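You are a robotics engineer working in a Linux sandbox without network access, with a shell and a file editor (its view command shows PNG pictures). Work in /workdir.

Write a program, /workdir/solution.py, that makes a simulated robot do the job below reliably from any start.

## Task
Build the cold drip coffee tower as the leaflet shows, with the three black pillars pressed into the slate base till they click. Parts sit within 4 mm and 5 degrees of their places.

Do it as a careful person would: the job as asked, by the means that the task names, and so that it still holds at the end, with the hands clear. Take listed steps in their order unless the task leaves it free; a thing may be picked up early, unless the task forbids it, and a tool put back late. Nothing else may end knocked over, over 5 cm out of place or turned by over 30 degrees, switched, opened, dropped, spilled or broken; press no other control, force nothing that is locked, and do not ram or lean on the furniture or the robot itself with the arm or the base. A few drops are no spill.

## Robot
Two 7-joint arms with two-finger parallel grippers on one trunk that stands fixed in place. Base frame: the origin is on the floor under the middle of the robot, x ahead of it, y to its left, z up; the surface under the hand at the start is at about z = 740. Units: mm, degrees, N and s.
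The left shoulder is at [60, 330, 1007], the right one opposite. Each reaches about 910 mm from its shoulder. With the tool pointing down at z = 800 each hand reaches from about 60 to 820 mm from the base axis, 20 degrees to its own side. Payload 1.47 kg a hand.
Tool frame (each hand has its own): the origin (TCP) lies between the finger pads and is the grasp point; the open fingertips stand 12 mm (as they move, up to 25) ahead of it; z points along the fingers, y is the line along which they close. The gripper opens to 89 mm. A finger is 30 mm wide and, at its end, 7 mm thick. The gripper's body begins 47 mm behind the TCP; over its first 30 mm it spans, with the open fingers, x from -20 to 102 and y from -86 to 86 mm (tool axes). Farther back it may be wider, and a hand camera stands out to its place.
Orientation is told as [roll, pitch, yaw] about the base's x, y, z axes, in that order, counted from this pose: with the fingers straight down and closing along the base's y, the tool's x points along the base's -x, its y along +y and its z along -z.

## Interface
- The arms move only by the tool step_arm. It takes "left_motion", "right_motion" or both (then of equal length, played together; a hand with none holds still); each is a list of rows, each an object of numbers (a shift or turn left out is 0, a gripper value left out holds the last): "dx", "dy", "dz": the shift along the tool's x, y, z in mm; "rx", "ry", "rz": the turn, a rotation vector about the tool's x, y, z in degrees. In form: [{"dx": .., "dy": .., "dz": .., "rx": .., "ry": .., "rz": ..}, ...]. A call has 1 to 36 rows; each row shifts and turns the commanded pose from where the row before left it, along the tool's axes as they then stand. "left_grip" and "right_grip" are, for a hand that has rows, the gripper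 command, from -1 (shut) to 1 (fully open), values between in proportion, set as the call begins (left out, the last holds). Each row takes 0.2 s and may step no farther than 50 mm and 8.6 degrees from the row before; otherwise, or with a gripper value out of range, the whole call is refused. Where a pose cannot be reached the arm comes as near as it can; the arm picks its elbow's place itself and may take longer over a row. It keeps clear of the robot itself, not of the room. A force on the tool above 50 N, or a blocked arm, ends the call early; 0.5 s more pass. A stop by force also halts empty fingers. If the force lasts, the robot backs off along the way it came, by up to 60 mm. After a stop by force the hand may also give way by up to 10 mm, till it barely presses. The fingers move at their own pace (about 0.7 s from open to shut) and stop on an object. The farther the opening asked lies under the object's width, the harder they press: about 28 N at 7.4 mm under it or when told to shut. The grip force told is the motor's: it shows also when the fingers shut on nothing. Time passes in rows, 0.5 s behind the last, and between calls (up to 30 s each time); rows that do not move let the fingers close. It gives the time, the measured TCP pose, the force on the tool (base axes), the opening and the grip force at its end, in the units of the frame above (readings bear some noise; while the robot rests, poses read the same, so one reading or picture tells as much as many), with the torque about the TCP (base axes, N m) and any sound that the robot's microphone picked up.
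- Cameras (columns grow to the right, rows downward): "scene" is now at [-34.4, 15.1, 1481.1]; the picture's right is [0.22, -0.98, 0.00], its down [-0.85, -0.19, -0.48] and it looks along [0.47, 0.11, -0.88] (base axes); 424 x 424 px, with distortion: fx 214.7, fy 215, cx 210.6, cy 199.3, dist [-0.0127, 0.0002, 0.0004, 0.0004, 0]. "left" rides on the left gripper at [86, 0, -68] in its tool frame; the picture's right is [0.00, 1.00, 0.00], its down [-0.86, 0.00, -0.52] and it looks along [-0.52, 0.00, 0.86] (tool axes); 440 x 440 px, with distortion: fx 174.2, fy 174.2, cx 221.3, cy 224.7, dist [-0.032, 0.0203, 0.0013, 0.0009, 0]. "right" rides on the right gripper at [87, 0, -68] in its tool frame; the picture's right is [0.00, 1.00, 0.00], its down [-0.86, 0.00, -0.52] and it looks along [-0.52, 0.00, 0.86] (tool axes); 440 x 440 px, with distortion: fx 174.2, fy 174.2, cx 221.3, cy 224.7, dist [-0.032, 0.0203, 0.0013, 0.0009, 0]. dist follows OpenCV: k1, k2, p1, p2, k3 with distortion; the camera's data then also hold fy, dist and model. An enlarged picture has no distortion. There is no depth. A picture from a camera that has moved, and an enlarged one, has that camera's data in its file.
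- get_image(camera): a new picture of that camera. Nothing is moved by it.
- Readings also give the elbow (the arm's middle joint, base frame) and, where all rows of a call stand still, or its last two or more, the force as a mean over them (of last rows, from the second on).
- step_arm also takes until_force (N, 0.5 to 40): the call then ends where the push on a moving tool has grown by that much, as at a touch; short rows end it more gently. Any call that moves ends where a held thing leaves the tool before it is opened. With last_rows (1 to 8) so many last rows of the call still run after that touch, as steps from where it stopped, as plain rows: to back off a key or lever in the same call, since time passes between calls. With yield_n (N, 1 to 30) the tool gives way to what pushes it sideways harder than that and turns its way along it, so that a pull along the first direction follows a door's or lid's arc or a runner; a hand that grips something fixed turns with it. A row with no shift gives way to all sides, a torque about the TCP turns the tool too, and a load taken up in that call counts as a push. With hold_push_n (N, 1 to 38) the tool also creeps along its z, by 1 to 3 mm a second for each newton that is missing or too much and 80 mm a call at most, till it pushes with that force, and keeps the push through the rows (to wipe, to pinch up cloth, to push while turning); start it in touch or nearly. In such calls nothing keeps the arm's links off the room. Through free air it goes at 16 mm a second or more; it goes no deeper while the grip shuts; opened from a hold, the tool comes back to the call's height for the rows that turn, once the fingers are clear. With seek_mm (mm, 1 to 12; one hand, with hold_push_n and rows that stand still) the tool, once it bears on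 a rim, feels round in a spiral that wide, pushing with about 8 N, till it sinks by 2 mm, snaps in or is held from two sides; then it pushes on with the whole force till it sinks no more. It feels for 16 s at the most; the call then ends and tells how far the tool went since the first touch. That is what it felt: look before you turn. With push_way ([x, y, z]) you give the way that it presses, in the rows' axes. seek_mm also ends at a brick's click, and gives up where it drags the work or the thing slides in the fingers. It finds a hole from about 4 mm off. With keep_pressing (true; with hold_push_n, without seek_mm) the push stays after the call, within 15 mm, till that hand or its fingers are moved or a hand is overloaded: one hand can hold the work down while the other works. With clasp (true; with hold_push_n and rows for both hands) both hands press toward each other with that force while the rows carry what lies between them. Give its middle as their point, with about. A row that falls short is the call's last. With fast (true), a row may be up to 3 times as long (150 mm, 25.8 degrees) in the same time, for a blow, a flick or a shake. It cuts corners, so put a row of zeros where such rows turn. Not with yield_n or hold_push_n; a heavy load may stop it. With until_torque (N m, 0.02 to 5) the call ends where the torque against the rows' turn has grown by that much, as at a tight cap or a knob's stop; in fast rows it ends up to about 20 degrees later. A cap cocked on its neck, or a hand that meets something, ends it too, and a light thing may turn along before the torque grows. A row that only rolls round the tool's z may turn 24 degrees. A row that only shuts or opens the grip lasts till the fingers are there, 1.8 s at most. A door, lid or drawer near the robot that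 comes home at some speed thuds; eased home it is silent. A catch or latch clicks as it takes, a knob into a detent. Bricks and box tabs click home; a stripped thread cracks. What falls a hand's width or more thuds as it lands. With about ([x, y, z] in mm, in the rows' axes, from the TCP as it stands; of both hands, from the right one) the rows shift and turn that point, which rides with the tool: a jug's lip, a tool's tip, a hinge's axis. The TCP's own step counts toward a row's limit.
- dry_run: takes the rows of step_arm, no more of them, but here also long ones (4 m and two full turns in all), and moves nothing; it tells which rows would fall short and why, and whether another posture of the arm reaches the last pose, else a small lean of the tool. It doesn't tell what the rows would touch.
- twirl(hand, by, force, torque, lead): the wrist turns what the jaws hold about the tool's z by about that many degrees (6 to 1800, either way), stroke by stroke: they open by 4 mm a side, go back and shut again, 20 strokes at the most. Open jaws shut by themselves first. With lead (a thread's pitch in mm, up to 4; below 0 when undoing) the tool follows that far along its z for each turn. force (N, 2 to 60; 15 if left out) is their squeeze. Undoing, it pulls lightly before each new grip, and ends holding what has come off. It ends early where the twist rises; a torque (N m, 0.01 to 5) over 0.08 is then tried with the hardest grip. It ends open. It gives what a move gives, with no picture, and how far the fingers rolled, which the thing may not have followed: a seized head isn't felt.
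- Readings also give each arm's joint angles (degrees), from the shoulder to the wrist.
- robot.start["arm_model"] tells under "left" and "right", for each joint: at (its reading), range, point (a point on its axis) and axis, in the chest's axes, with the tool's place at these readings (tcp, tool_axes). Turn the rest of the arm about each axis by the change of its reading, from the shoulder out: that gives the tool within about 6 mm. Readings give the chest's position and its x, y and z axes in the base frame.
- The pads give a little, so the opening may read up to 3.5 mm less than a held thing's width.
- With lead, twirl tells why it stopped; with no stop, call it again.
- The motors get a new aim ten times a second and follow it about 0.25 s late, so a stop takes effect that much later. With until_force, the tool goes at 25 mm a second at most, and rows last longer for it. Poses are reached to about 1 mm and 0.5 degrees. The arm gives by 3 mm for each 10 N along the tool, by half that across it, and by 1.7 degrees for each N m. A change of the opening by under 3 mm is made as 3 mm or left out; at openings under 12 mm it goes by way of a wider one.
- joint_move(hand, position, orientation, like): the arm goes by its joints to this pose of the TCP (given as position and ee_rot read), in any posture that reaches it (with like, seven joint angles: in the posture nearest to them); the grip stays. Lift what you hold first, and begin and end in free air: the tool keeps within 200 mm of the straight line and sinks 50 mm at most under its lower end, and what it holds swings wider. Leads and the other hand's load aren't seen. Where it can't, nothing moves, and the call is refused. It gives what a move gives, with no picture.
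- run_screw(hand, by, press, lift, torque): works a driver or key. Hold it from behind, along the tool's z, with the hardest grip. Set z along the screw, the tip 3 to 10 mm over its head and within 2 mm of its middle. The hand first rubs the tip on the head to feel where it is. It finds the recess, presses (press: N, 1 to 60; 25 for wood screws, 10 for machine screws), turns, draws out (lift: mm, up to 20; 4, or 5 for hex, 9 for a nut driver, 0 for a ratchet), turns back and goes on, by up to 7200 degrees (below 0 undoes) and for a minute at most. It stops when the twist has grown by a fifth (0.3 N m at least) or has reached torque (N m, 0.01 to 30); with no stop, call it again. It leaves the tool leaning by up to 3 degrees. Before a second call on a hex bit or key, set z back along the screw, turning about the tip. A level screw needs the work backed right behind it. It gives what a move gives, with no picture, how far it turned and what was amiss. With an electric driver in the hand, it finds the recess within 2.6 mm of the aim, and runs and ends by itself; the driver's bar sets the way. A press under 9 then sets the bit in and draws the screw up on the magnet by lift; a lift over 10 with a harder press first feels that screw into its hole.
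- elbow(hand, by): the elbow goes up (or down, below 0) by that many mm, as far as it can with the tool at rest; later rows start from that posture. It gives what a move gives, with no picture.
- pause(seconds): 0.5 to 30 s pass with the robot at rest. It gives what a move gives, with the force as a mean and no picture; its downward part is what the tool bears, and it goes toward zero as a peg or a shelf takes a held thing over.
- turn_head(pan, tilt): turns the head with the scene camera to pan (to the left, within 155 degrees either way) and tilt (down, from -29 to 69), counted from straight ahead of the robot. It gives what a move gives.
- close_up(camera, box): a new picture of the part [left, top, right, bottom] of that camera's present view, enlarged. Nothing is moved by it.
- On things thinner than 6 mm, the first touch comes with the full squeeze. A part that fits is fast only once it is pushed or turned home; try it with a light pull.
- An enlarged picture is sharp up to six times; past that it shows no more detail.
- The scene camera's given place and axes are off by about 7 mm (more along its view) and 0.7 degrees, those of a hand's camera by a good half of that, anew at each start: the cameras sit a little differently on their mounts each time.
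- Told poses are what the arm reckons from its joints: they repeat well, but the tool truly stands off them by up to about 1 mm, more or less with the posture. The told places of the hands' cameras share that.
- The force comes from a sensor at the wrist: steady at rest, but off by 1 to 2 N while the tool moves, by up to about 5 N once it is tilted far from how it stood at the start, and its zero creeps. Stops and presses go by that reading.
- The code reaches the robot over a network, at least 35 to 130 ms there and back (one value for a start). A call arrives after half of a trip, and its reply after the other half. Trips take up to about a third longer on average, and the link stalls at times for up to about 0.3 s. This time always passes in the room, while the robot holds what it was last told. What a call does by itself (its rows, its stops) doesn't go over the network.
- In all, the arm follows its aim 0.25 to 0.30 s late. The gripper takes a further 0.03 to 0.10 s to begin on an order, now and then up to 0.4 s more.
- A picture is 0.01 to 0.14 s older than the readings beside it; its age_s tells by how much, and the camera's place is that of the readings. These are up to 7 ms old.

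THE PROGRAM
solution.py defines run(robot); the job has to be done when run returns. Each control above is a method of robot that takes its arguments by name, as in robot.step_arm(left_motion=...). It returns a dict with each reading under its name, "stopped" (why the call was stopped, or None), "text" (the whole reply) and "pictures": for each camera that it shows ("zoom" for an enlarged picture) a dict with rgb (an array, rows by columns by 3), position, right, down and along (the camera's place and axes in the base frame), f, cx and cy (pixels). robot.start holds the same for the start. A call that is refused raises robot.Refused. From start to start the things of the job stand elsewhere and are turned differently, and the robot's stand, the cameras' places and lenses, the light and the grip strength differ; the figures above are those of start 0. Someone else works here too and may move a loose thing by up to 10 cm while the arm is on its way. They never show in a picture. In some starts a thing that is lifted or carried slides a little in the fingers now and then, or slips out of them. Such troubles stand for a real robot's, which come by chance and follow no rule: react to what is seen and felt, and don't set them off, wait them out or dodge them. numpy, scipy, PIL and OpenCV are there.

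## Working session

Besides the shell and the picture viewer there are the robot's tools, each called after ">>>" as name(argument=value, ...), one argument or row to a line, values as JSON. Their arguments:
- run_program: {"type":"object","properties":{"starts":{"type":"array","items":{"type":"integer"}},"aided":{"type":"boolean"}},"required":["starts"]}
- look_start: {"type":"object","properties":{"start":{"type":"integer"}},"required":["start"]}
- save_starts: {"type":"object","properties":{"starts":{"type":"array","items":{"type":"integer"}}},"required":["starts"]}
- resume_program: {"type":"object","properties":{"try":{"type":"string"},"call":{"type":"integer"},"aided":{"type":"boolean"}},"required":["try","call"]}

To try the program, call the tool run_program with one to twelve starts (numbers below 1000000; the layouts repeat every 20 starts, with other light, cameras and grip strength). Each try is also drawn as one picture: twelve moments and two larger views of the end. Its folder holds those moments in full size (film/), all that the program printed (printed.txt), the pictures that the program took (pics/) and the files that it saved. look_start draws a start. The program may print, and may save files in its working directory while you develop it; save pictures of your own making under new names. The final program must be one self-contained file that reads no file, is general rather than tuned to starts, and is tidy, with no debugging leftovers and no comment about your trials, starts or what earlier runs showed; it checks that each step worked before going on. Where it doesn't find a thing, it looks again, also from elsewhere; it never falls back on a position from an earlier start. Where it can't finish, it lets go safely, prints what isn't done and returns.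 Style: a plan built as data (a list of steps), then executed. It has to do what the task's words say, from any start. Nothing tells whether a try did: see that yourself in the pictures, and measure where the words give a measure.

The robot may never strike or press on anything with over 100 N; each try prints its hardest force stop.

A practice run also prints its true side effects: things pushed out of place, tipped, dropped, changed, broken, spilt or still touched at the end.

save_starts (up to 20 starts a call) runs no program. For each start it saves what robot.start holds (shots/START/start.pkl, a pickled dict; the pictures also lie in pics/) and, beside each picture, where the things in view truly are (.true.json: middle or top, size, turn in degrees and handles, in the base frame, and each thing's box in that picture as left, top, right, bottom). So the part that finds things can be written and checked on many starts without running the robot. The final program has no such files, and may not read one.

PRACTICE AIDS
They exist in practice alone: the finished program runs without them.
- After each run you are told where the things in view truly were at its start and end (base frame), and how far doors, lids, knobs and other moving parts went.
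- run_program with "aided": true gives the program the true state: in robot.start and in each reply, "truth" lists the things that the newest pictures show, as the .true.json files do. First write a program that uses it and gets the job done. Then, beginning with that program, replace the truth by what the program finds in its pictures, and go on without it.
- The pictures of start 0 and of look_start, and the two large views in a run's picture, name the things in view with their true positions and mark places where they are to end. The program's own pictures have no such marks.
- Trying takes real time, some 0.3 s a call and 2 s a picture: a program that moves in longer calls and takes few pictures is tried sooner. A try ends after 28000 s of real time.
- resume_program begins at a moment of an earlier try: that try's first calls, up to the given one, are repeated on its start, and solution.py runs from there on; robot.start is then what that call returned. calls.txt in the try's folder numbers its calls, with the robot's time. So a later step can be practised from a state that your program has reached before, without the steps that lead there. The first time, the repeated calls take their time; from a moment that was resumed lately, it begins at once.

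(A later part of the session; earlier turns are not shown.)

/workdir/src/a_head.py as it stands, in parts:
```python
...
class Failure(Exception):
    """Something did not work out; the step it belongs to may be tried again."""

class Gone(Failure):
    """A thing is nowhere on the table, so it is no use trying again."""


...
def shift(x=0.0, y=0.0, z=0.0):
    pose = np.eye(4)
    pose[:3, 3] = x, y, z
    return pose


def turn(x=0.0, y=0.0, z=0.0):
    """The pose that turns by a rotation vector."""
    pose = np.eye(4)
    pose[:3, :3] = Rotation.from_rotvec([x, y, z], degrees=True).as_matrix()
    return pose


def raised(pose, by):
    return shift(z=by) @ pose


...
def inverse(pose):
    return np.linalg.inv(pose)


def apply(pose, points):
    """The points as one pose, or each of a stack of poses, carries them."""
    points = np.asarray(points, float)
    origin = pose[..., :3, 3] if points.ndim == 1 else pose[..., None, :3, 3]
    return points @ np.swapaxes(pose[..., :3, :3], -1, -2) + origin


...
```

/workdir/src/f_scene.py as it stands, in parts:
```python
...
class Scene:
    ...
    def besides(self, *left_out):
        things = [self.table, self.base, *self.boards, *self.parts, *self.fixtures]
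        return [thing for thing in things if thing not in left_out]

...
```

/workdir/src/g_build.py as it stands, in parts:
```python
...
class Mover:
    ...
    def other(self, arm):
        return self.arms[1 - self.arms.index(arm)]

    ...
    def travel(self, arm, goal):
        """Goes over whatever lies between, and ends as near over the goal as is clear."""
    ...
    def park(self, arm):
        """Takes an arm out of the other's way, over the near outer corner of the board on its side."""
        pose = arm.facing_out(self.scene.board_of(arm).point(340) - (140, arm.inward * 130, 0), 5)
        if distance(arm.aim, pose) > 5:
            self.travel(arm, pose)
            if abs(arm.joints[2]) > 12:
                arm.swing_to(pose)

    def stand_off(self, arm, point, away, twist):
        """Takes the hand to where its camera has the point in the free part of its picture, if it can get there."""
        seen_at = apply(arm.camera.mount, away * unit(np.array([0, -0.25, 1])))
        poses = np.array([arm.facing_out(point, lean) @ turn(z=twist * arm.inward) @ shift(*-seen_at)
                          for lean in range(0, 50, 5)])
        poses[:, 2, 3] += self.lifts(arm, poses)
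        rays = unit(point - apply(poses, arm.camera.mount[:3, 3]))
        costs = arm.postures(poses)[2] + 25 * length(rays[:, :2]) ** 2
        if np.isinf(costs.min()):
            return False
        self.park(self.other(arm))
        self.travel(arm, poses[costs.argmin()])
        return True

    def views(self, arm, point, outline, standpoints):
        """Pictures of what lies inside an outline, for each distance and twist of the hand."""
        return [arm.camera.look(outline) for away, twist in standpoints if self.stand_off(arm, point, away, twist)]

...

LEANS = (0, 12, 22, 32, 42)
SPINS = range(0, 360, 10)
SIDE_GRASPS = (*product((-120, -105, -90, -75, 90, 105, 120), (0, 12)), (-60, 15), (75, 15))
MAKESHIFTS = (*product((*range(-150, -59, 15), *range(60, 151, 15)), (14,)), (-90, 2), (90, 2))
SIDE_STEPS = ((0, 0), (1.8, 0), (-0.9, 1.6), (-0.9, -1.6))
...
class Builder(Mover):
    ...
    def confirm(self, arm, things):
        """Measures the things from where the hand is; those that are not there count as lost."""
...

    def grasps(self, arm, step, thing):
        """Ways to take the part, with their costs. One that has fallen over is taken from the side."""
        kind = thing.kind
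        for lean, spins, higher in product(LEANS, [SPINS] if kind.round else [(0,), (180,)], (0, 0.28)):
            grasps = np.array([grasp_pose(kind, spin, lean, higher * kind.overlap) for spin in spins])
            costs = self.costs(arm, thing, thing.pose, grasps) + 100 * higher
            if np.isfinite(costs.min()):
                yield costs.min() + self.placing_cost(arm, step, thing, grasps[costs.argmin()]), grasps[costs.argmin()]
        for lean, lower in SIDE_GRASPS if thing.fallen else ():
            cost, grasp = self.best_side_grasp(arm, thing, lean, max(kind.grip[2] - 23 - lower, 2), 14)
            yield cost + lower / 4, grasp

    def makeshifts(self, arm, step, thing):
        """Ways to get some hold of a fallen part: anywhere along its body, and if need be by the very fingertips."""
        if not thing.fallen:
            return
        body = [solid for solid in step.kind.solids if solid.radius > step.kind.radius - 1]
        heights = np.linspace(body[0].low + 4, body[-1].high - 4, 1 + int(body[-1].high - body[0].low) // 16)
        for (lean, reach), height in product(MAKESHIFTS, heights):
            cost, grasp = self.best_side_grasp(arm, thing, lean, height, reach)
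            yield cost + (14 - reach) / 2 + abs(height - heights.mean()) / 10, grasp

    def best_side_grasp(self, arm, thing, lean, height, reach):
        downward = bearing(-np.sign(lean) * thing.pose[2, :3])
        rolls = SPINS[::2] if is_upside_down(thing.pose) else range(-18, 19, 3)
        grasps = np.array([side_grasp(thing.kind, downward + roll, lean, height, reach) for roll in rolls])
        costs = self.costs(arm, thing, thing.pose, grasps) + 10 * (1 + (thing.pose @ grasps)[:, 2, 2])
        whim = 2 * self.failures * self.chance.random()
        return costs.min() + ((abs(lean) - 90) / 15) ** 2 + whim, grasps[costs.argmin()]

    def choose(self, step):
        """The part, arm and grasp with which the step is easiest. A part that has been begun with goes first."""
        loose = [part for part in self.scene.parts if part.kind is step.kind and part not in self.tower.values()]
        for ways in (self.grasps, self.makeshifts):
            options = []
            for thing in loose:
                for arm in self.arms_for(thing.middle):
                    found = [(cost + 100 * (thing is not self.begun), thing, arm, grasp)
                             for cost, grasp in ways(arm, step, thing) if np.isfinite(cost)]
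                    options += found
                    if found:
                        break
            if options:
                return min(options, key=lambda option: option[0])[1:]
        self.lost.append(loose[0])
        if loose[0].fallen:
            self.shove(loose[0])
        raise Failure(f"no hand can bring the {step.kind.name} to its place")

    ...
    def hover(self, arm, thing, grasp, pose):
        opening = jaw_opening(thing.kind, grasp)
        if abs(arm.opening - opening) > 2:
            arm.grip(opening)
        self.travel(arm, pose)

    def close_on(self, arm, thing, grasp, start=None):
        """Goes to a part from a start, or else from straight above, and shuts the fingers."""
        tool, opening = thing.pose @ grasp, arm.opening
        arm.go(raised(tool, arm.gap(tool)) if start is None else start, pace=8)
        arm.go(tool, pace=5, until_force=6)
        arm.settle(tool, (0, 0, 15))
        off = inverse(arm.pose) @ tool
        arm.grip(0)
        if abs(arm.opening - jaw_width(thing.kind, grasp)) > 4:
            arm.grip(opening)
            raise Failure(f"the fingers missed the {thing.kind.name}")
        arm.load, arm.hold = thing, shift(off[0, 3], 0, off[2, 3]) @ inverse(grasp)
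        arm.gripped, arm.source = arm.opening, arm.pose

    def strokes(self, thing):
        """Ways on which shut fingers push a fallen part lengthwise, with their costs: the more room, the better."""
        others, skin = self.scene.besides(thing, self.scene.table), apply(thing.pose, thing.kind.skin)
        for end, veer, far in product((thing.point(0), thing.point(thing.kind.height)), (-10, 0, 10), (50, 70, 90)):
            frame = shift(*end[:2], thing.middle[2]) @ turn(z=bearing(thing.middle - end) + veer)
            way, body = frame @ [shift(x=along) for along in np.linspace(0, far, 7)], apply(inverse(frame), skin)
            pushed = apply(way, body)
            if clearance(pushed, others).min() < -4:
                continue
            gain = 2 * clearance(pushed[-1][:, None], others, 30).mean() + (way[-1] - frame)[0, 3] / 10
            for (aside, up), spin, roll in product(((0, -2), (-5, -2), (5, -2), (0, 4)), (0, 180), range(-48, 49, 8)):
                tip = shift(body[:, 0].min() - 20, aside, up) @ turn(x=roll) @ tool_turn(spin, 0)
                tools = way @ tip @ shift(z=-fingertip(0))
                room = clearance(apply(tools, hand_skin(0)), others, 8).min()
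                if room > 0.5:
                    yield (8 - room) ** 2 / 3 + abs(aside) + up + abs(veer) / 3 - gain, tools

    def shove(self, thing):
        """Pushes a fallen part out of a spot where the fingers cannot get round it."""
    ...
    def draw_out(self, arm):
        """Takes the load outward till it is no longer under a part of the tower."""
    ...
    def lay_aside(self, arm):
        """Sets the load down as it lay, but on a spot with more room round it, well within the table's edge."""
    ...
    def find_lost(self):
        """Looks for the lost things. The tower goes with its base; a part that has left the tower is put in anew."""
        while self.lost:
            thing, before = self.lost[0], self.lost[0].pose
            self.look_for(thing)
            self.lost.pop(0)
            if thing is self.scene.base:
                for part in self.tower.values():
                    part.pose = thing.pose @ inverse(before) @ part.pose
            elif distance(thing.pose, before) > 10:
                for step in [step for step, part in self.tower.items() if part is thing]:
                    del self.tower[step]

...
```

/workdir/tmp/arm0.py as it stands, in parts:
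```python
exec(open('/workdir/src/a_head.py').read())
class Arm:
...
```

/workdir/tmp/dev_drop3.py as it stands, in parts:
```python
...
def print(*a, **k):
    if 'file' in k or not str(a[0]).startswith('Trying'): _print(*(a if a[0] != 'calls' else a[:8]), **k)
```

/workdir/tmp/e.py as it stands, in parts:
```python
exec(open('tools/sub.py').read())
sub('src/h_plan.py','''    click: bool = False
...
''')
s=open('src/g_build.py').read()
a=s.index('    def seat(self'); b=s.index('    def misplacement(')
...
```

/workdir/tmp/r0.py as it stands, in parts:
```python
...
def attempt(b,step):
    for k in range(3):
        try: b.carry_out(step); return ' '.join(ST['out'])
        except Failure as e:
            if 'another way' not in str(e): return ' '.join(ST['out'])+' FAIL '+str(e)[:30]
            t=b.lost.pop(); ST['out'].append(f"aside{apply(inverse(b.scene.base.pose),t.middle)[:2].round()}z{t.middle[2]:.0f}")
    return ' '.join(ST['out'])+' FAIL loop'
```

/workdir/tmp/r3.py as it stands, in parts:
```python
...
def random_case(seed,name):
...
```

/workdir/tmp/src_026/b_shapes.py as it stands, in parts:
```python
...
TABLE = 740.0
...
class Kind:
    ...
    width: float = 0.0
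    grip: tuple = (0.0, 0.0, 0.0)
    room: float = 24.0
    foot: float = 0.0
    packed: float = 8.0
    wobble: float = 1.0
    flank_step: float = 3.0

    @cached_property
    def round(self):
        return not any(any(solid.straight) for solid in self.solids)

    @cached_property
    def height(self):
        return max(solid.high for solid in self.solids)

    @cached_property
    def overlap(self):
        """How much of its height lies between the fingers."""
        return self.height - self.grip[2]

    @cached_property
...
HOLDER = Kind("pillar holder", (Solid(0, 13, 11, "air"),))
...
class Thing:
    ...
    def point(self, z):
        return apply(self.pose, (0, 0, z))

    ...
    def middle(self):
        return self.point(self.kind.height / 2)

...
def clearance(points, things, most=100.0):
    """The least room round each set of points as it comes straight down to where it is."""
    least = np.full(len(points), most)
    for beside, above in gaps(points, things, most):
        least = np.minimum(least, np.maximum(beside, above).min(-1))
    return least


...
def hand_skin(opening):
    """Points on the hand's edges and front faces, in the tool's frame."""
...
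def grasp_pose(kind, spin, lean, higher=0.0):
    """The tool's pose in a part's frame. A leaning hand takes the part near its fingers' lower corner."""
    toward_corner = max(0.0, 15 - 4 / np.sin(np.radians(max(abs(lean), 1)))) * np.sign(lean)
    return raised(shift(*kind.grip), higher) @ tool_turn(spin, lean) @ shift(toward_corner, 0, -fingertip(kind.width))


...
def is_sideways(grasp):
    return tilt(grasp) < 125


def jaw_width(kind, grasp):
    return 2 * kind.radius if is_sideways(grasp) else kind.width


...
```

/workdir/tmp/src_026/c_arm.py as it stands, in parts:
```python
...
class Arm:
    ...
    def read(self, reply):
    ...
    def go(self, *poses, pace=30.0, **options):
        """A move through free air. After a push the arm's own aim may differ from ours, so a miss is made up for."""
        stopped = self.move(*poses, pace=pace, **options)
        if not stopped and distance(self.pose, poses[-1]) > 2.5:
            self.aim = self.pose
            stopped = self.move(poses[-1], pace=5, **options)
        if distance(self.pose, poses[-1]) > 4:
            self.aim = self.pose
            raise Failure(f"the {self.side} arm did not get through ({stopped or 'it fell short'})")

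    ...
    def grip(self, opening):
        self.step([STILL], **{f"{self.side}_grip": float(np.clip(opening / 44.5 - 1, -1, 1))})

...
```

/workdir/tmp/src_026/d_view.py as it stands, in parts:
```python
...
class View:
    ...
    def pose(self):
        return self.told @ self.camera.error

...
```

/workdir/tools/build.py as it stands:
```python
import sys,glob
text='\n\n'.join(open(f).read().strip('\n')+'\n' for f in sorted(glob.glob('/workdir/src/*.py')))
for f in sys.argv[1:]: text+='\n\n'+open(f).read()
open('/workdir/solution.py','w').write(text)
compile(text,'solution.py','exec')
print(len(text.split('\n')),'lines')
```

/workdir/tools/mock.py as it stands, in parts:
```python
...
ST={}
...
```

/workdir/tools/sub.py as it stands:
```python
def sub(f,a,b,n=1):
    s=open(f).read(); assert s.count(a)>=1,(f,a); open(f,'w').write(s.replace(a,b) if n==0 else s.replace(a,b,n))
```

```bash
cd /workdir && cat > tmp/ed1.py <<'EOF'
exec(open('tools/sub.py').read())
sub('src/a_head.py', '''class Gone(Failure):''', '''class OutOfReach(Failure):
    """An arm cannot get to a pose, though nothing is in its way."""


class Gone(Failure):''')
sub('src/c_arm.py', '''            raise Failure(f"the {self.side} arm did not get through ({stopped or 'it fell short'})")''',
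'''            if stopped in (None, "out of reach"):
                raise OutOfReach(f"the {self.side} arm fell short")
            raise Failure(f"the {self.side} arm did not get through ({stopped})")''')
sub('src/g_build.py', '''        self.park(self.other(arm))
        self.travel(arm, poses[costs.argmin()])
        return True
''', '''        self.park(self.other(arm))
        try:
            self.travel(arm, poses[costs.argmin()])
        except OutOfReach:
            return False
        return True
''')
sub('src/g_build.py', '''MAKESHIFTS = (*product((*range(-150, -59, 15), *range(60, 151, 15)), (14,)), (-90, 2), (90, 2))''',
'''MAKESHIFTS = (*product((*range(-150, -59, 15), *range(60, 151, 15)), (14,)), *product((-150, -135, 135, 150), (18,)),
              (-90, 2), (90, 2))''')
sub('src/g_build.py', '''        if loose[0].fallen:
            self.shove(loose[0])
''', '''        if loose[0].fallen and not self.fish_out(loose[0]):
            self.shove(loose[0])
''')
sub('src/g_build.py', '''    def close_on(self, arm, thing, grasp, start=None):''', '''    def close_on(self, arm, thing, grasp, start=None, leeway=4):''')
sub('src/g_build.py', '''jaw_width(thing.kind, grasp)) > 4:''', '''jaw_width(thing.kind, grasp)) > leeway:''')
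sub('src/g_build.py', '''    def strokes(self, thing):''', '''    def snatches(self, thing):
        """Ways to get a squat fallen part between the fingers from above, however it then sits, with their costs."""
        kind, skin = thing.kind, apply(thing.pose, thing.kind.skin)
        level = inverse(thing.pose) @ shift(*(skin.min(0) + skin.max(0))[:2] / 2, skin[:, 2].min())
        whole = replace(kind, grip=(0, 0, 7), width=2 * kind.radius)
        for arm, lean, higher in product(self.arms, LEANS, (0, 6)) if kind.height < 1.5 * kind.radius else ():
            grasps = level @ np.array([grasp_pose(whole, spin, lean, higher) for spin in SPINS])
            grasps = grasps[is_sideways(grasps)]
            if len(grasps):
                costs = self.costs(arm, thing, thing.pose, grasps) + 20 * grasps[:, 2, 1] ** 2 + higher
                yield costs.min(), arm, grasps[costs.argmin()]

    def fish_out(self, thing):
        """Moves a fallen part out of a tight spot by whatever hold the fingers get. Tells whether there was a way."""
        cost, arm, grasp = min(self.snatches(thing), key=lambda option: option[0], default=(np.inf, None, None))
        if np.isinf(cost):
            return False
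        self.park(self.other(arm))
        self.hover(arm, thing, grasp, raised(thing.pose @ grasp, 50))
        self.confirm(arm, [thing])
        self.close_on(arm, thing, grasp, leeway=2 * thing.kind.radius - 9)
        arm.gripped = 9
        arm.go(raised(arm.aim, 28), pace=4, until_force=10)
        self.draw_out(arm)
        self.lay_aside(arm)
        return True

    def strokes(self, thing):''')
sub('src/g_build.py', '''            self.lost.pop(0)
''', '''            self.lost = [other for other in self.lost if other is not thing]
''')
EOF
python3 tmp/ed1.py && python3 tools/build.py && cat tmp/r0.py && cat tmp/r3.py && cat tmp/mk_resume.py && cat tmp/dev_log.py
```

```text
1672 lines
import sys; ARGS=sys.argv[1:]; sys.argv=['x','none']
exec(open('/workdir/tools/mock.py').read().split("for n in map(int")[0])
KINDS.update({k.name:k for k in (HOLDER,LEAFLET_STAND)})
def cases():
    for f in sorted(glob.glob('/workdir/runs/022_*/rest.pkl')):
        for i,r in enumerate(pickle.load(open(f,'rb'))):
            if 'pose' in r and r['centre'][2]<850: yield int(f.split('start')[1][:4]),i,r
def setup(num,r,stage=None):
    global n,R
    n=num%20; R=Mock(n); ST.update(t=0,stretch=0,j6=180,j7=0,j5=0,bad=[],out=[],step='look'); b=Builder(R); b.look_round(); S=b.scene
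    S.fixtures+=[Thing(HOLDER,upright(p.pose)) for p in S.parts if p.kind in PILLARS]
    kind=KINDS[r['kind']]; step=(brass if kind is BRASS_PILLAR else black)[2]
    for s in PLAN[:PLAN.index(step)]:
        t=[p for p in S.parts if p.kind is s.kind and p not in b.tower.values()][0]; t.pose=b.seat(s); b.tower[s]=t
    thing=[p for p in S.parts if p.kind is kind and p not in b.tower.values()][0]; thing.pose=r['pose']; b.begun=thing
    return b,step,thing
Builder.set_down=lambda s,arm:(arm.move(arm.source,pace=3),s.let_go(arm))
def attempt(b,step):
    for k in range(3):
        try: b.carry_out(step); return ' '.join(ST['out'])
        except Failure as e:
            if 'another way' not in str(e): return ' '.join(ST['out'])+' FAIL '+str(e)[:30]
            t=b.lost.pop(); ST['out'].append(f"aside{apply(inverse(b.scene.base.pose),t.middle)[:2].round()}z{t.middle[2]:.0f}")
    return ' '.join(ST['out'])+' FAIL loop'
exec(open('/workdir/tmp/r2.py').read().split("if __name__")[0])
def random_case(seed,name):
    rng=np.random.default_rng(seed); kind=KINDS[name]; global n,R
    n=int(rng.integers(20)); R=Mock(n); ST.update(t=0,stretch=0,j6=180,j7=0,j5=0,bad=[],out=[],step='x'); b=Builder(R); b.look_round(); S=b.scene
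    S.fixtures+=[Thing(HOLDER,upright(p.pose)) for p in S.parts if p.kind in PILLARS]
    step=[s for s in PLAN if s.kind is kind][-1]
    for s in PLAN[:PLAN.index(step)]:
        t=[p for p in S.parts if p.kind is s.kind and p not in b.tower.values()][0]; t.pose=b.seat(s); b.tower[s]=t
    thing=[p for p in S.parts if p.kind is kind and p not in b.tower.values()][0]; b.begun=thing; src=thing.middle; others=S.besides(thing)
    tall=[t for t in others if t is not S.table and t not in S.boards and t.kind is not HOLDER]
    lean=float(ARGS[1]) if len(ARGS)>1 else 90
    while True:
        c=src+(S.base.pose[:3,3]-src)*rng.uniform(0.3,0.8)+rng.normal(0,40,3); P=shift(*c)@turn(z=rng.uniform(0,360))@turn(y=lean)@shift(z=-kind.height/2)
        def rest(P):
            pts=apply(P,kind.skin); return raised(P,(S.ground(pts,thing)-pts[:,2]).max())
        def blocked(P):
            pts=apply(P,kind.skin); return pts[:,2].min()>TABLE+9 or clearance(pts[None],tall)[0]<0.3 or (S.ground(pts,thing)-pts[:,2]).max()>0.3
        P=rest(P)
        if blocked(P) or P[0,3]<380: continue
        if lean==90 and rng.random()<.7:
            d=P[:3,1]*rng.choice([-1,1])
            for k in range(150):
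                Q=shift(*d)@P
                if blocked(Q): break
                P=Q
                if k%10==0: P=raised(P,min(0,rest(P)[2,3]-P[2,3]))
            if apply(P,(0,0,kind.height/2))[0]<S.boards[0].pose[0,3]-190: continue
        thing.pose=P; return b,step,thing
ims=[]
for seed in range(int(ARGS[2]),int(ARGS[3])):
    b,step,thing=random_case(seed,ARGS[0]); t0=time.time(); im=top(b,thing,f'{seed}')
    rel=apply(inverse(b.scene.base.pose),thing.middle)[:2].round(); res=attempt(b,step)
    print(seed,n,rel,res,len(ST['bad']) or '',f'{time.time()-t0:.0f}s',flush=True)
    if 'FAIL' in res: cv2.imwrite(f'tmp/fail_{ARGS[0][:5]}_{seed}.png',im)
"""mk_resume.py RUN SHOT : dev wrapper that restores the program's knowledge as at a shot"""
exec(open('/workdir/tools/data.py').read())
import base64,zlib
r=Run(sys.argv[1]); i=int(sys.argv[2]); h=r.shots[i]; n=int(sys.argv[1].split('start')[1])%20
LEAF={**pickle.load(open('/workdir/tmp/leaf0.pkl','rb')),**pickle.load(open('/workdir/tmp/leaf1.pkl','rb'))}
start={k:v for k,v in r.start.items() if k not in('truth','text')}
start['pictures']={k:{**v,'rgb':np.zeros_like(v['rgb'])} for k,v in start['pictures'].items()}
first=[s for s in r.shots if len(s['world'])==16][0]['world']
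def plain(x):
    return {k:plain(v) for k,v in x.items()} if isinstance(x,dict) else x
st=dict(start=plain(start),world=h['world'],leaf=LEAF[n],holders=[P for k,P in first if 'pillar' in k],err={s:[g for g in r.shots if g['side']==s][-1]['error'] for s in('left','right')},done=int(sys.argv[3]))
open('/workdir/tmp/dev_resume.py','w').write('''import base64, zlib
STATE = pickle.loads(zlib.decompress(base64.b64decode(%r)))
def _run(robot):
    robot.start = STATE['start']; b = Builder(robot); S = b.scene
    for arm in b.arms: arm.rest(); arm.aim = arm.pose; arm.camera.error = STATE['err'][arm.side]
    W = [Thing(KINDS[k], P) for k, P in STATE['world']]; S.base, S.boards, S.parts = W[0], W[1:3], W[3:]
    S.fixtures = [Thing(LEAFLET_STAND, STATE['leaf'])] + [Thing(HOLDER, upright(P)) for P in STATE['holders']]
    for step in PLAN[:STATE['done']]: b.tower[step] = min((p for p in S.parts if p.kind is step.kind), key=lambda p: distance(p.pose, b.seat(step)))
    b.begun = ([p for p in S.parts if p.fallen] + [None])[0]
    LOST
    try: b.build(PLAN)
    except (Failure, robot.Refused) as failure: print('Gave up', failure)
    b.withdraw()
for _n in ('shove', 'draw_out', 'lay_aside'): _trace(Builder, _n)
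'''.replace('LOST',sys.argv[4] if len(sys.argv)>4 else 'pass')%base64.b64encode(zlib.compress(pickle.dumps(st))).decode())
print('call',h['n'])
# ---- dev: logging wrapper
import pickle, time, traceback
LOGF = open('log.txt', 'w')
def log(*a):
    print(*a, file=LOGF, flush=True)
KINDS = {k.name: k for k in (BASE, DECK, BLACK_PILLAR, BRASS_PILLAR, BEAKER, CUP, SCREEN, TANK, LID, PEG_BOARD, RACK_BOARD)}
class Spy:
    def __init__(s, robot):
        s.r = robot; s.start = robot.start; s.Refused = robot.Refused; s.n = 0; s.truth = robot.start.get('truth') or []; s.clock = 0; s.calls=[]
    def __getattr__(s, name):
        def call(**kw):
            try: r = getattr(s.r, name)(**kw)
            except s.Refused as e: log('REFUSED', name, e); raise
            s.n += 1; s.clock = r.get('clock', s.clock)
            if r.get('truth'): s.truth = r['truth']
            s.calls.append((s.n, name, {k: v for k, v in r.items() if k not in ('pictures', 'text')}))
            h = 'left' if 'left_motion' in kw or kw.get('hand') == 'left' or kw.get('camera') == 'left' else 'right'
            extra = [l for l in r['text'].split('\n') if not l.startswith(('left_', 'right_', 'clock', 'chest', 'head', 'left j', 'right j'))]
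            if name in ('get_image', 'close_up'): log(f'  #{s.n} {s.clock} {name} {h}')
            elif name == 'dry_run': log(f'  #{s.n}', extra)
            else:
                o = {k: (round(v,2) if isinstance(v,float) else v) for k, v in kw.items() if not k.endswith('motion') and k not in ('like', 'position', 'orientation', 'hand', 'push_way')}
                x = ' '.join(extra).replace('the force on the tool changed by as much as was asked', 'touch').split('; the commanded')[0]
                log(f'  #{s.n} {s.clock} {h[0]} n{len(kw.get(h + "_motion", []))}', o or '', r[h + '_position'], r[h + '_ee_rot'], 'F', r[h + '_ft_force'], 'M', r[h + '_wrist_torque'], 'op', r[h + '_opening'], 'J', np.round(r[h + '_joint angles']).astype(int).tolist(), x[:200])
                if 'heard' in r['text'] and 'snap' not in r['text']: log('HEARD', s.n, [l for l in extra if 'heard' in l])
            return r
        return call
def truth_pose(t):
    k = KINDS[t['name']]; c = np.array(t['centre'], float)
    yaw = t['yaw'] + (90 if 'board' in t['name'] else 0)
    P = shift(*c) @ turn(y=-t['tilt'] if t['tilt'] > 8 else 0) @ turn(z=yaw)
    return P @ shift(0, -{'slate base': 7.5, 'walnut deck': 15.5}.get(t['name'], 0), -t['size'][2] / 2)
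SHOTS = []
def versus(kind, pose):
    c = apply(pose, (0, {'slate base': 7.5, 'walnut deck': 15.5}.get(kind.name, 0), kind.height / 2))
    T = [t for t in SPY.truth if t['name'] == kind.name]
    if not T: return ''
    t = min(T, key=lambda t: length(c - t['centre']))
    return f"err {(c - t['centre']).round(1)} ttilt {t['tilt']}"
_view = View.__init__
def _v(self, camera, picture):
    _view(self, camera, picture); arm = camera.arm; S = BUILDER.scene
    things = [t for t in (S.base, *S.boards, *S.parts) if t]
    SHOTS.append(dict(tag=STACK[-1] if STACK else '', stack=list(STACK), side=arm.side, pic=picture, opening=arm.opening, truth=SPY.truth, n=SPY.n, error=camera.error,
                      world=[(t.kind.name, t.pose) for t in things], load=things.index(arm.load) if arm.load else None, hold=arm.hold))
View.__init__ = _v
_srun = Search.run
def _s(self, *g):
    t0 = time.process_time(); m = _srun(self, *g); mid = (0, 0, self.kind.height / 2)
    moved = (apply(m.pose, mid) - (apply(g[0], mid) if len(g) == 1 else 0)).round(1)
    if 'measure_load' in STACK: return m
    log(f'    see[{len(SHOTS) - 1}] {self.kind.name} share {m.share:.2f} n{m.seen} col {m.colour:.2f} {"moved" if len(g) == 1 else "at"} {moved} tilt {tilt(m.pose):.1f}', versus(self.kind, m.pose), f'{time.process_time() - t0:.0f}s')
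    return m
Search.run = _s
_ml = Scene.measure_load
def _ml2(self, arm):
    before = arm.load.middle; _ml(self, arm)
    log(f'    load[{len(SHOTS) - 1}] {arm.load.kind.name} moved {(arm.load.middle - before).round(1)} tilt {tilt(arm.load.pose):.1f}', versus(arm.load.kind, arm.load.pose))
Scene.measure_load = _ml2
_ch = Builder.choose
def _ch2(self, step):
    thing, arm, grasp = r = _ch(self, step); log(f'    chose {arm.side} lean {180 - tilt(grasp):.0f} at {thing.middle.round()} tilt {tilt(thing.pose):.0f}'); return r
Builder.choose = _ch2
_mis = Builder.misplacement
def _m(self, step, thing):
    v = _mis(self, step, thing); log(f'    misplaced {v:.1f}'); return v
Builder.misplacement = _m
_init = Builder.__init__
def _i(self, robot):
    global BUILDER
    BUILDER = self; _init(self, robot)
Builder.__init__ = _i
_run = run
def run(robot):
    global SPY
    SPY = Spy(robot)
    t0 = time.process_time()
    try: _run(SPY)
    except Exception: log(traceback.format_exc()); print(traceback.format_exc()[-600:])
    finally:
        pickle.dump(dict(shots=SHOTS, calls=SPY.calls, start={k: v for k, v in robot.start.items()}), open('data.pkl', 'wb'))
        print('calls', SPY.n, 'clock', SPY.clock, 'cpu', round(time.process_time() - t0), 'pics', len(SHOTS), 'failures', FAILS)
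STACK, FAILS = [], []
def _trace(cls, name, quiet=False):
    f = getattr(cls, name)
    def g(self, *a, **k):
        if not quiet: log(name.upper(), *[getattr(x, 'name', None) or getattr(getattr(x, 'kind', None), 'name', None) or getattr(x, 'side', '') for x in a], getattr(self, 'side', ''))
        STACK.append(name)
        try: return f(self, *a, **k)
        except Failure as e:
            if not getattr(e, 'told', 0): log('FAILURE in', name, e); FAILS.append(str(e)[4:44]); e.told = 1
            raise
        finally: STACK.pop()
    setattr(cls, name, g)
for _n in ('carry_out', 'hand_over', 'press_home', 'lower', 'put_back', 'survey', 'look_for', 'back_off', 'straighten', 'withdraw'): _trace(Builder, _n)
for _n in ('fetch', 'put', 'let_go', 'overview', 'close_on'): _trace(Builder, _n, True)
for _n in ('measure', 'measure_load'): _trace(Scene, _n, True)
_trace(Arm, 'seek')
_cal = Scene.calibrate
def _c(self, views):
    _cal(self, views); e = views[0].camera.error; log('  camera', e[:3, 3].round(1), rotation_vector(e).round(2), 'base', versus(BASE, self.base.pose))
Scene.calibrate = _c
```

```bash
cd /workdir && sed -i "s/for _n in ('shove', 'draw_out', 'lay_aside')/for _n in ('shove', 'draw_out', 'lay_aside', 'fish_out')/" tmp/mk_resume.py && python3 - <<'EOF'
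s=open('tmp/r0.py').read()
s=s.replace("""            if 'another way' not in str(e): return ' '.join(ST['out'])+' FAIL '+str(e)[:30]
            t=b.lost.pop();""","""            if 'another way' not in str(e) and len(b.lost)<2: return ' '.join(ST['out'])+' FAIL '+str(e)[:30]
            t=b.lost.pop(); b.lost.clear();""")
open('tmp/r0.py','w').write(s)
EOF
cat > tmp/r5.py <<'EOF'
exec(open('/workdir/tmp/r3.py').read().split("ims=[]")[0])
def near_base(seed,name,lean):
    b,step,thing=random_case(seed,name); S=b.scene; rng=np.random.default_rng(seed+99); kind=thing.kind
    tall=[t for t in S.besides(thing) if t is not S.table and t.kind is not HOLDER]
    for _ in range(500):
        a=rng.uniform(0,360); P=shift(*S.base.pose[:2,3])@turn(z=a)@shift(x=170)@turn(z=rng.uniform(0,360))@turn(y=lean)
        P=raised(P,TABLE-apply(P,kind.skin)[:,2].min()); d=-turn(z=a)[:3,0]
        if clearance(apply(P,kind.skin)[None],tall)[0]<0.5: continue
        while clearance(apply(shift(*d)@P,kind.skin)[None],tall)[0]>0.5: P=shift(*d)@P
        thing.pose=P; return b,step,thing
for seed in range(int(ARGS[2]),int(ARGS[3])):
    b,step,thing=near_base(seed,ARGS[0],float(ARGS[1])); t0=time.time()
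    rel=apply(inverse(b.scene.base.pose),thing.middle)[:2].round(); res=attempt(b,step)
    print(seed,n,rel,res,len(ST['bad']) or '',f'{time.time()-t0:.0f}s',flush=True)
EOF
nproc; for k in 0 4 8 12; do (OMP_NUM_THREADS=1 timeout 550 python3 tmp/r5.py "tank lid" 141 $k $((k+4)) > tmp/r5_$k.txt 2>&1 &) ; done; sleep 240; tail -n 6 tmp/r5_*.txt | cut -c1-200
```

```text
2
==> tmp/r5_0.txt <==
0 17 [-8. 98.]  FAIL no hand can bring the tank lid  48s
1 9 [ 81. -93.] lid:r150 lid:l0  11s
2 16 [-13. -93.]  FAIL no hand can bring the tank lid  38s
3 16 [-54. -82.]  FAIL no hand can bring the tank lid  35s

==> tmp/r5_12.txt <==
    if loose[0].fallen and not self.fish_out(loose[0]):
                               ~~~~~~~~~~~~~^^^^^^^^^^
  File "/workdir/src/g_build.py", line 288, in fish_out
    self.close_on(arm, thing, grasp, leeway=2 * thing.kind.radius - 9)
    ~~~~~~~~~~~~~^^^^^^^^^^^^^^^^^^^^^^^^^^^^^^^^^^^^^^^^^^^^^^^^^^^^^
TypeError: close_on() got an unexpected keyword argument 'leeway'

==> tmp/r5_4.txt <==
    if loose[0].fallen and not self.fish_out(loose[0]):
                               ~~~~~~~~~~~~~^^^^^^^^^^
  File "/workdir/src/g_build.py", line 288, in fish_out
    self.close_on(arm, thing, grasp, leeway=2 * thing.kind.radius - 9)
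    ~~~~~~~~~~~~~^^^^^^^^^^^^^^^^^^^^^^^^^^^^^^^^^^^^^^^^^^^^^^^^^^^^^
TypeError: close_on() got an unexpected keyword argument 'leeway'

==> tmp/r5_8.txt <==
    if loose[0].fallen and not self.fish_out(loose[0]):
                               ~~~~~~~~~~~~~^^^^^^^^^^
  File "/workdir/src/g_build.py", line 288, in fish_out
    self.close_on(arm, thing, grasp, leeway=2 * thing.kind.radius - 9)
    ~~~~~~~~~~~~~^^^^^^^^^^^^^^^^^^^^^^^^^^^^^^^^^^^^^^^^^^^^^^^^^^^^^
TypeError: close_on() got an unexpected keyword argument 'leeway'
```

```bash
cd /workdir && grep -n "close_on" tools/mock.py tmp/r2.py; cat tmp/r2.py | head -30; cat tools/mock.py | cut -c1-220
```

```text
tools/mock.py:51:_c=Builder.close_on
tools/mock.py:52:def close_on(s,arm,thing,grasp,*start):
tools/mock.py:55:Builder.close_on=close_on
exec(open('/workdir/tmp/r0.py').read())
def top(b,thing,label,extra=()):
    im=np.full((440,440,3),235,np.uint8); c=thing.middle
    def px(p): return np.int32(np.c_[220-(p[:,1]-c[1])*1.0,220-(p[:,0]-c[0])*1.0])
    items=[(t,s) for t in b.scene.besides(thing)[1:]+[thing] for s in t.kind.solids]
    for t,s in sorted(items,key=lambda x:x[0].point(x[1].high)[2]+1000*(x[0] is thing)):
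        P=apply(t.pose,np.vstack([s.outline(z,2)[0] for z in (s.low,s.high)])); h=cv2.convexHull(px(P))
        col=(0,0,255) if t is thing else dict(bamboo=(130,200,230),slate=(110,100,100),walnut=(60,80,140),black=(0,0,0),brass=(0,160,200)).get(s.colour,(200,200,180))
        cv2.fillConvexPoly(im,h,col); cv2.polylines(im,[h],True,(60,60,60))
    cv2.circle(im,tuple(px(thing.point(0)[None])[0].tolist()),4,(0,255,0),-1)
    for P in extra:
        for p in px(P): cv2.circle(im,tuple(p.tolist()),1,(255,0,0),-1)
    cv2.putText(im,label,(3,16),0,.55,(0,0,0),1); return im
if __name__=='__main__' and ARGS:
    ims=[]
    for num,i,r in cases():
        if f'{num}.{i}' in ARGS:
            b,step,thing=setup(num,r); ims.append(top(b,thing,f'{num}.{i} tilt {tilt(thing.pose):.0f}'))
    while len(ims)%4: ims.append(ims[0]*0)
    cv2.imwrite('tmp/m.png',np.vstack([np.hstack(ims[i:i+4]) for i in range(0,len(ims),4)]))
"""Offline check of the planner: ideal robot, truth as sight. mock.py [fall] starts..."""
import sys,glob,pickle,json,os,time
os.environ['OMP_NUM_THREADS']='1'; os.environ['OPENBLAS_NUM_THREADS']='1'
for f in sorted(glob.glob('/workdir/src/*.py')): exec(compile(open(f).read(),f,'exec'))
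src=open('/workdir/tmp/dev_log.py').read()
exec(src[src.index('KINDS ='):src.index('class Spy')]); exec(src[src.index('def truth_pose'):src.index('SHOTS = []')])
FALL=sys.argv[1]=='fall'
class Mock:
    Refused=KeyError
    def __init__(s,n):
        s.start=pickle.load(open(f'/workdir/shots/{n}/start.pkl','rb'))
        s.truth=[t for f in sorted(glob.glob(f'/workdir/shots/{n}/pics/*.true.json')) for t in json.load(open(f))['things']]
        if not any('rack' in t['name'] for t in s.truth):
            c=[t for t in s.truth if 'peg' in t['name']][0]['centre']; s.truth.append(dict(name='bamboo rack board',centre=[c[0],c[1]+530,751],size=[250,320,22],yaw=-90,tilt=0))
        s.things=[]
        for t in s.truth:
            if t['name'] in KINDS:
                P=truth_pose(t)
                if not any(x.kind.name==t['name'] and distance(x.pose,P)<30 for x in s.things): s.things.append(Thing(KINDS[t['name']],P))
ST={}
LEAF={**pickle.load(open('/workdir/tmp/leaf0.pkl','rb')),**pickle.load(open('/workdir/tmp/leaf1.pkl','rb'))}
Camera.look=lambda s,p:1
def ff(s,v):
    T=R.things; s.base=[t for t in T if t.kind is BASE][0]; s.boards=[t for t in T if t.kind in KITS]
    c=np.mean([b.pose for b in s.boards],0)[:3,3]
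    s.fixtures=[Thing(LEAFLET_STAND,shift(-float(os.environ.get('NEAR',0)))@LEAF[n%20]),*(Thing(CLUTTER,b.pose) for b in s.boards)]
def fk(s,board,v):
    if len(v)<2: ST['bad'].append('kit views')
    s.parts+=[t for t in R.things if t.kind in KITS[board.kind]]
    s.fixtures=[t for t in s.fixtures if t.kind is not CLUTTER or distance(t.pose,board.pose)>1]
def cal(s,v):
    if len(v)<4: ST['bad'].append('calib views')
Scene.find_furniture=ff; Scene.find_kit=fk; Scene.calibrate=cal; Scene.measure=lambda *a:[]; Scene.measure_load=lambda *a:None
def fa(s,t,v,c,span,hints):
    if len(v)<2: ST['bad'].append('find views')
    return [Match(t.pose,1,200,1)]
Scene.sightings=fa
def move(s,*poses,pace=30.,**o):
    rows=s.rows(poses,pace); ST['t']+=len(rows)*.2+.8
    way=np.array([blend(a,b,k) for a,b in zip([s.aim,*poses],poses) for k in (.5,1)])
    q,p,strain=s.postures(way)
    ST['stretch']=max(ST['stretch'],length(p[:,5]-s.shoulder).max()); ST['j6']=min(ST['j6'],q[:,5].min()); ST['j7']=max(ST['j7'],abs(q[:,6]).max()); ST['j5']=max(ST['j5'],abs(q[:,4]).max())
    if np.isinf(strain).any(): ST['bad'].append((ST['step'],s.side,way[np.isinf(strain)][0][:3,3].round().tolist(),q[np.isinf(strain)][0].round().tolist()))
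    s.aim=s.pose=poses[-1]; s.joints=q[-1]
    if s.load: s.load.pose=s.pose@s.hold
Arm.move=move
def grip(s,o): s.opening=o or ST['w']; ST['t']+=1.2
Arm.grip=grip; Arm.rest=lambda s:None
Arm.swing_to=lambda s,p:(setattr(s,'aim',p),setattr(s,'pose',p))
Builder.lower=Builder.press_home=lambda s,arm,seated:(arm.move(seated,pace=1.2),True)[1]
_c=Builder.close_on
def close_on(s,arm,thing,grasp,*start):
    ST['w']=jaw_width(thing.kind,grasp)
    ST['out'].append(f"{thing.kind.name.split()[-1][:3]}:{arm.side[0]}{180-tilt(grasp):.0f}"); _c(s,arm,thing,grasp,*start)
Builder.close_on=close_on
for n in map(int,sys.argv[1+FALL:]):
    ST.update(t=0,stretch=0,j6=180,j7=0,j5=0,bad=[],out=[],step='look'); t0=time.time(); rng=np.random.default_rng(n)
    R=Mock(n); b=Builder(R)
    try:
        b.look_round()
        for step in PLAN:
            ST['step']=step.name
            if FALL and step.kind.round:
                t=[p for p in b.scene.parts if p.kind is step.kind and p not in b.tower.values()][0]; b.begun=t; k=t.kind; old=t.pose
                for _ in range(200):
                    c=old[:3,3]+rng.uniform(-100,100,3); t.pose=shift(*c)@turn(z=rng.uniform(0,360))@turn(y={LID:139,SCREEN:122}.get(k,90))@shift(z=-k.height/2)
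                    pts=apply(t.pose,k.skin); g=b.scene.ground(t.middle[None],t)[0]; t.pose=raised(t.pose,g-pts[:,2].min())
                    if lift_needed(apply(t.pose[None],k.skin),b.scene.besides(t),0)[0]<1: break
                b.look_for(t)
                try: b.choose(step)
                except Failure: ST['out'].append('NOGRASP'); t.pose=old
            b.carry_out(step)
        b.withdraw()
    except Failure as e: print('   FAIL',e)
    print(n,' '.join(ST['out']),*[f"{k}={ST[k]:.0f}" for k in ('t','stretch','j5','j6','j7')],f'cpu{time.time()-t0:.0f}',ST['bad'][:3],flush=True)
```

```bash
cd /workdir && pkill -f r5.py; sed -i 's/def close_on(s,arm,thing,grasp,\*start):/def close_on(s,arm,thing,grasp,*start,**kw):/; s/_c(s,arm,thing,grasp,\*start)/_c(s,arm,thing,grasp,*start,**kw)/' tools/mock.py && cat > tmp/r6.py <<'EOF'
exec(open('/workdir/tmp/r5.py').read().split("for seed in range")[0])
ims=[]
for seed in range(int(ARGS[2]),int(ARGS[3])):
    b,step,thing=near_base(seed,ARGS[0],float(ARGS[1])); ims.append(top(b,thing,str(seed)))
    kind, skin = thing.kind, apply(thing.pose, thing.kind.skin)
    level = inverse(thing.pose) @ shift(*(skin.min(0) + skin.max(0))[:2] / 2, skin[:, 2].min())
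    whole = replace(kind, grip=(0, 0, 7), width=2 * kind.radius)
    out=[]
    for lean in (-32,-22,-12,0,12,22,32,42):
        grasps = level @ np.array([grasp_pose(whole, spin, lean, 0) for spin in SPINS])
        room=clearance(apply(thing.pose@grasps,hand_skin(74)),b.scene.besides(thing),20)
        c=min(b.costs(arm,thing,thing.pose,grasps).min() for arm in b.arms)
        out.append(f'{lean}:{room.max():.0f}/{c:.0f}')
    print(seed,thing.middle.round(),(thing.middle-b.scene.base.point(0))[:2].round(),' '.join(out),flush=True)
while len(ims)%4: ims.append(ims[0]*0)
cv2.imwrite('tmp/m.png',cv2.resize(np.vstack([np.hstack(ims[i:i+4]) for i in range(0,len(ims),4)]),None,fx=.6,fy=.6,interpolation=cv2.INTER_AREA))
EOF
timeout 550 python3 tmp/r6.py "tank lid" 141 0 12
```

```text
0 [344.  53. 757.] [-98.   0.] -32:1/17 -22:1/16 -12:-7/inf 0:-29/inf 12:-32/inf 22:-32/inf 32:-22/inf 42:-7/inf
1 [558.  25. 757.] [120. -26.] -32:6/8 -22:6/8 -12:7/6 0:-1/inf 12:2/13 22:0/16 32:1/15 42:6/9
2 [677.  54. 757.] [ 91. -26.] -32:-3/inf -22:1/inf -12:7/inf 0:-4/inf 12:-17/inf 22:-10/inf 32:-2/inf 42:2/inf
3 [660.  15. 757.] [ 74. -65.] -32:2/inf -22:6/inf -12:7/inf 0:-12/inf 12:-12/inf 22:-10/inf 32:-8/inf 42:6/inf
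4 [302.  85. 757.] [-139.   26.] -32:6/9 -22:6/8 -12:7/8 0:-10/inf 12:0/17 22:-2/inf 32:-2/inf 42:6/11
5 [428. 308. 757.] [-78.  92.] -32:1/16 -22:3/14 -12:2/19 0:-3/inf 12:-5/inf 22:-6/inf 32:-1/inf 42:2/15
6 [397.  29. 757.] [-64. -75.] -32:6/9 -22:6/8 -12:7/7 0:-5/inf 12:-16/inf 22:-12/inf 32:-3/inf 42:6/10
7 [676. 180. 757.] [119. -11.] -32:-2/inf -22:0/inf -12:-1/inf 0:-21/inf 12:-14/inf 22:-12/inf 32:-12/inf 42:-5/inf
8 [355. -59. 757.] [ -86. -118.] -32:6/8 -22:6/8 -12:6/8 0:2/13 12:6/11 22:6/11 32:6/10 42:6/11
9 [540. 187. 757.] [78. 82.] -32:6/9 -22:6/8 -12:4/10 0:-18/inf 12:-23/inf 22:-17/inf 32:-13/inf 42:5/10
10 [487. 121. 757.] [-124.  -26.] -32:6/9 -22:6/8 -12:1/14 0:-21/inf 12:-17/inf 22:-12/inf 32:-12/inf 42:2/16
11 [655. 160. 757.] [ 83. -40.] -32:3/inf -22:3/17 -12:6/9 0:-13/inf 12:-15/inf 22:-15/inf 32:-10/inf 42:4/inf
```

```bash
cd /workdir && python3 - <<'EOF'
exec(open('tools/sub.py').read())
sub('src/g_build.py', '''        for arm, lean, higher in product(self.arms, LEANS, (0, 6)) if kind.height < 1.5 * kind.radius else ():''',
'''        for arm, lean, higher in product(self.arms, BACK_LEANS + LEANS, (0, 6)) if kind.squat else ():''')
sub('src/g_build.py', '''LEANS = (0, 12, 22, 32, 42)
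''', '''LEANS = (0, 12, 22, 32, 42)
BACK_LEANS = (-6, -12, -22, -32)
''')
sub('src/b_shapes.py', '''    @cached_property
    def skin(self):''', '''    @cached_property
    def squat(self):
        return self.height < 1.5 * self.radius

    @cached_property
    def skin(self):''')
EOF
(OMP_NUM_THREADS=1 timeout 570 python3 tmp/r5.py "tank lid" 141 0 14 > tmp/r5_a.txt 2>&1 &); OMP_NUM_THREADS=1 timeout 560 python3 tmp/r5.py "tank lid" 0 0 14 > tmp/r5_b.txt 2>&1; sleep 5; cut -c1-200 tmp/r5_a.txt tmp/r5_b.txt
```

```text
0 17 [-8. 98.] lid:r156 aside[  19. -202.]z757 lid:l120 lid:r0  34s
1 9 [ 81. -93.] lid:r150 lid:l0  13s
0 17 [-14. 111.] lid:r42  4s
1 9 [ 90. -94.] lid:r12  6s
2 16 [-21. -96.]  FAIL no hand can bring the tank lid  6s
3 16 [-58. -96.] lid:r32  5s
4 14 [ 88. 109.] lid:l32  6s
5 13 [-69. -95.] lid:l22  6s
6 8 [-19. -96.] lid:r32  5s
7 18 [116. -27.]  FAIL no hand can bring the tank lid  6s
8 14 [ 66. 111.] lid:r32  4s
9 8 [-116.  -43.] lid:l22  5s
10 15 [116.  56.] lid:r42  4s
11 2 [ 49. -95.] lid:r42  4s
12 12 [-64. 111.] lid:r42  4s
13 17 [ 98. -92.] lid:l42  6s
```

```bash
cd /workdir && python3 - <<'EOF'
exec(open('tools/sub.py').read())
sub('src/g_build.py', '''    def grasps(self, arm, step, thing):
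        """Ways to take the part, with their costs. One that has fallen over is taken from the side."""
        kind = thing.kind
        for lean, spins, higher in product(LEANS, [SPINS] if kind.round else [(0,), (180,)], (0, 0.28)):
''', '''    def top_grasps(self, arm, step, thing, leans):
        kind = thing.kind
        for lean, spins, higher in product(leans, [SPINS] if kind.round else [(0,), (180,)], (0, 0.28)):
''')
sub('src/g_build.py', '''        for lean, lower in SIDE_GRASPS if thing.fallen else ():
            cost, grasp = self.best_side_grasp(arm, thing, lean, max(kind.grip[2] - 23 - lower, 2), 14)
''', '''
    def grasps(self, arm, step, thing):
        """Ways to take the part, with their costs. One that has fallen over is taken from the side."""
        yield from self.top_grasps(arm, step, thing, LEANS)
        for lean, lower in SIDE_GRASPS if thing.fallen else ():
            cost, grasp = self.best_side_grasp(arm, thing, lean, max(thing.kind.grip[2] - 23 - lower, 2), 14)
''')
sub('src/g_build.py', '''        """Ways to get some hold of a fallen part: anywhere along its body, and if need be by the very fingertips."""
        if not thing.fallen:
''', '''        """Ways to get some hold of a part in a tight spot: with the hand leant back, or, if it has fallen, anywhere
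        along its body, and if need be by the very fingertips."""
        yield from self.top_grasps(arm, step, thing, BACK_LEANS)
        if not thing.fallen:
''')
EOF
OMP_NUM_THREADS=1 timeout 560 python3 tmp/r5.py "tank lid" 0 2 3;  OMP_NUM_THREADS=1 timeout 560 python3 tmp/r5.py "tank lid" 0 7 8; sleep 200; cut -c1-200 tmp/r5_a.txt
```

```text
2 16 [-21. -96.]  FAIL no hand can bring the tank lid  12s
7 18 [116. -27.]  FAIL no hand can bring the tank lid  10s
0 17 [-8. 98.] lid:r156 aside[  19. -202.]z757 lid:l120 lid:r0  34s
1 9 [ 81. -93.] lid:r150 lid:l0  13s
2 16 [-13. -93.]  FAIL no hand can bring the tank lid  48s
3 16 [-54. -82.]  FAIL no hand can bring the tank lid  46s
4 14 [ 96. 104.] lid:l154 aside[ -53. -173.]z757 lid:l120 lid:r0  29s
5 13 [-79. -92.] lid:r156 aside[ 15. 204.]z757 lid:l120 lid:r32  34s
6 8 [-20. -97.] lid:r120 lid:l0  6s
7 18 [117. -25.]  FAIL no hand can bring the tank lid  40s
8 14 [-55. 136.] lid:l150 lid:r0  14s
9 8 [ 29. 110.] lid:l146 aside[203.  54.]z757 lid:r150 lid:l0 1 33s
10 15 [117.  47.] lid:r105 lid:l12  6s
11 2 [ 41. -83.] lid:l150 lid:r32 1 14s
```

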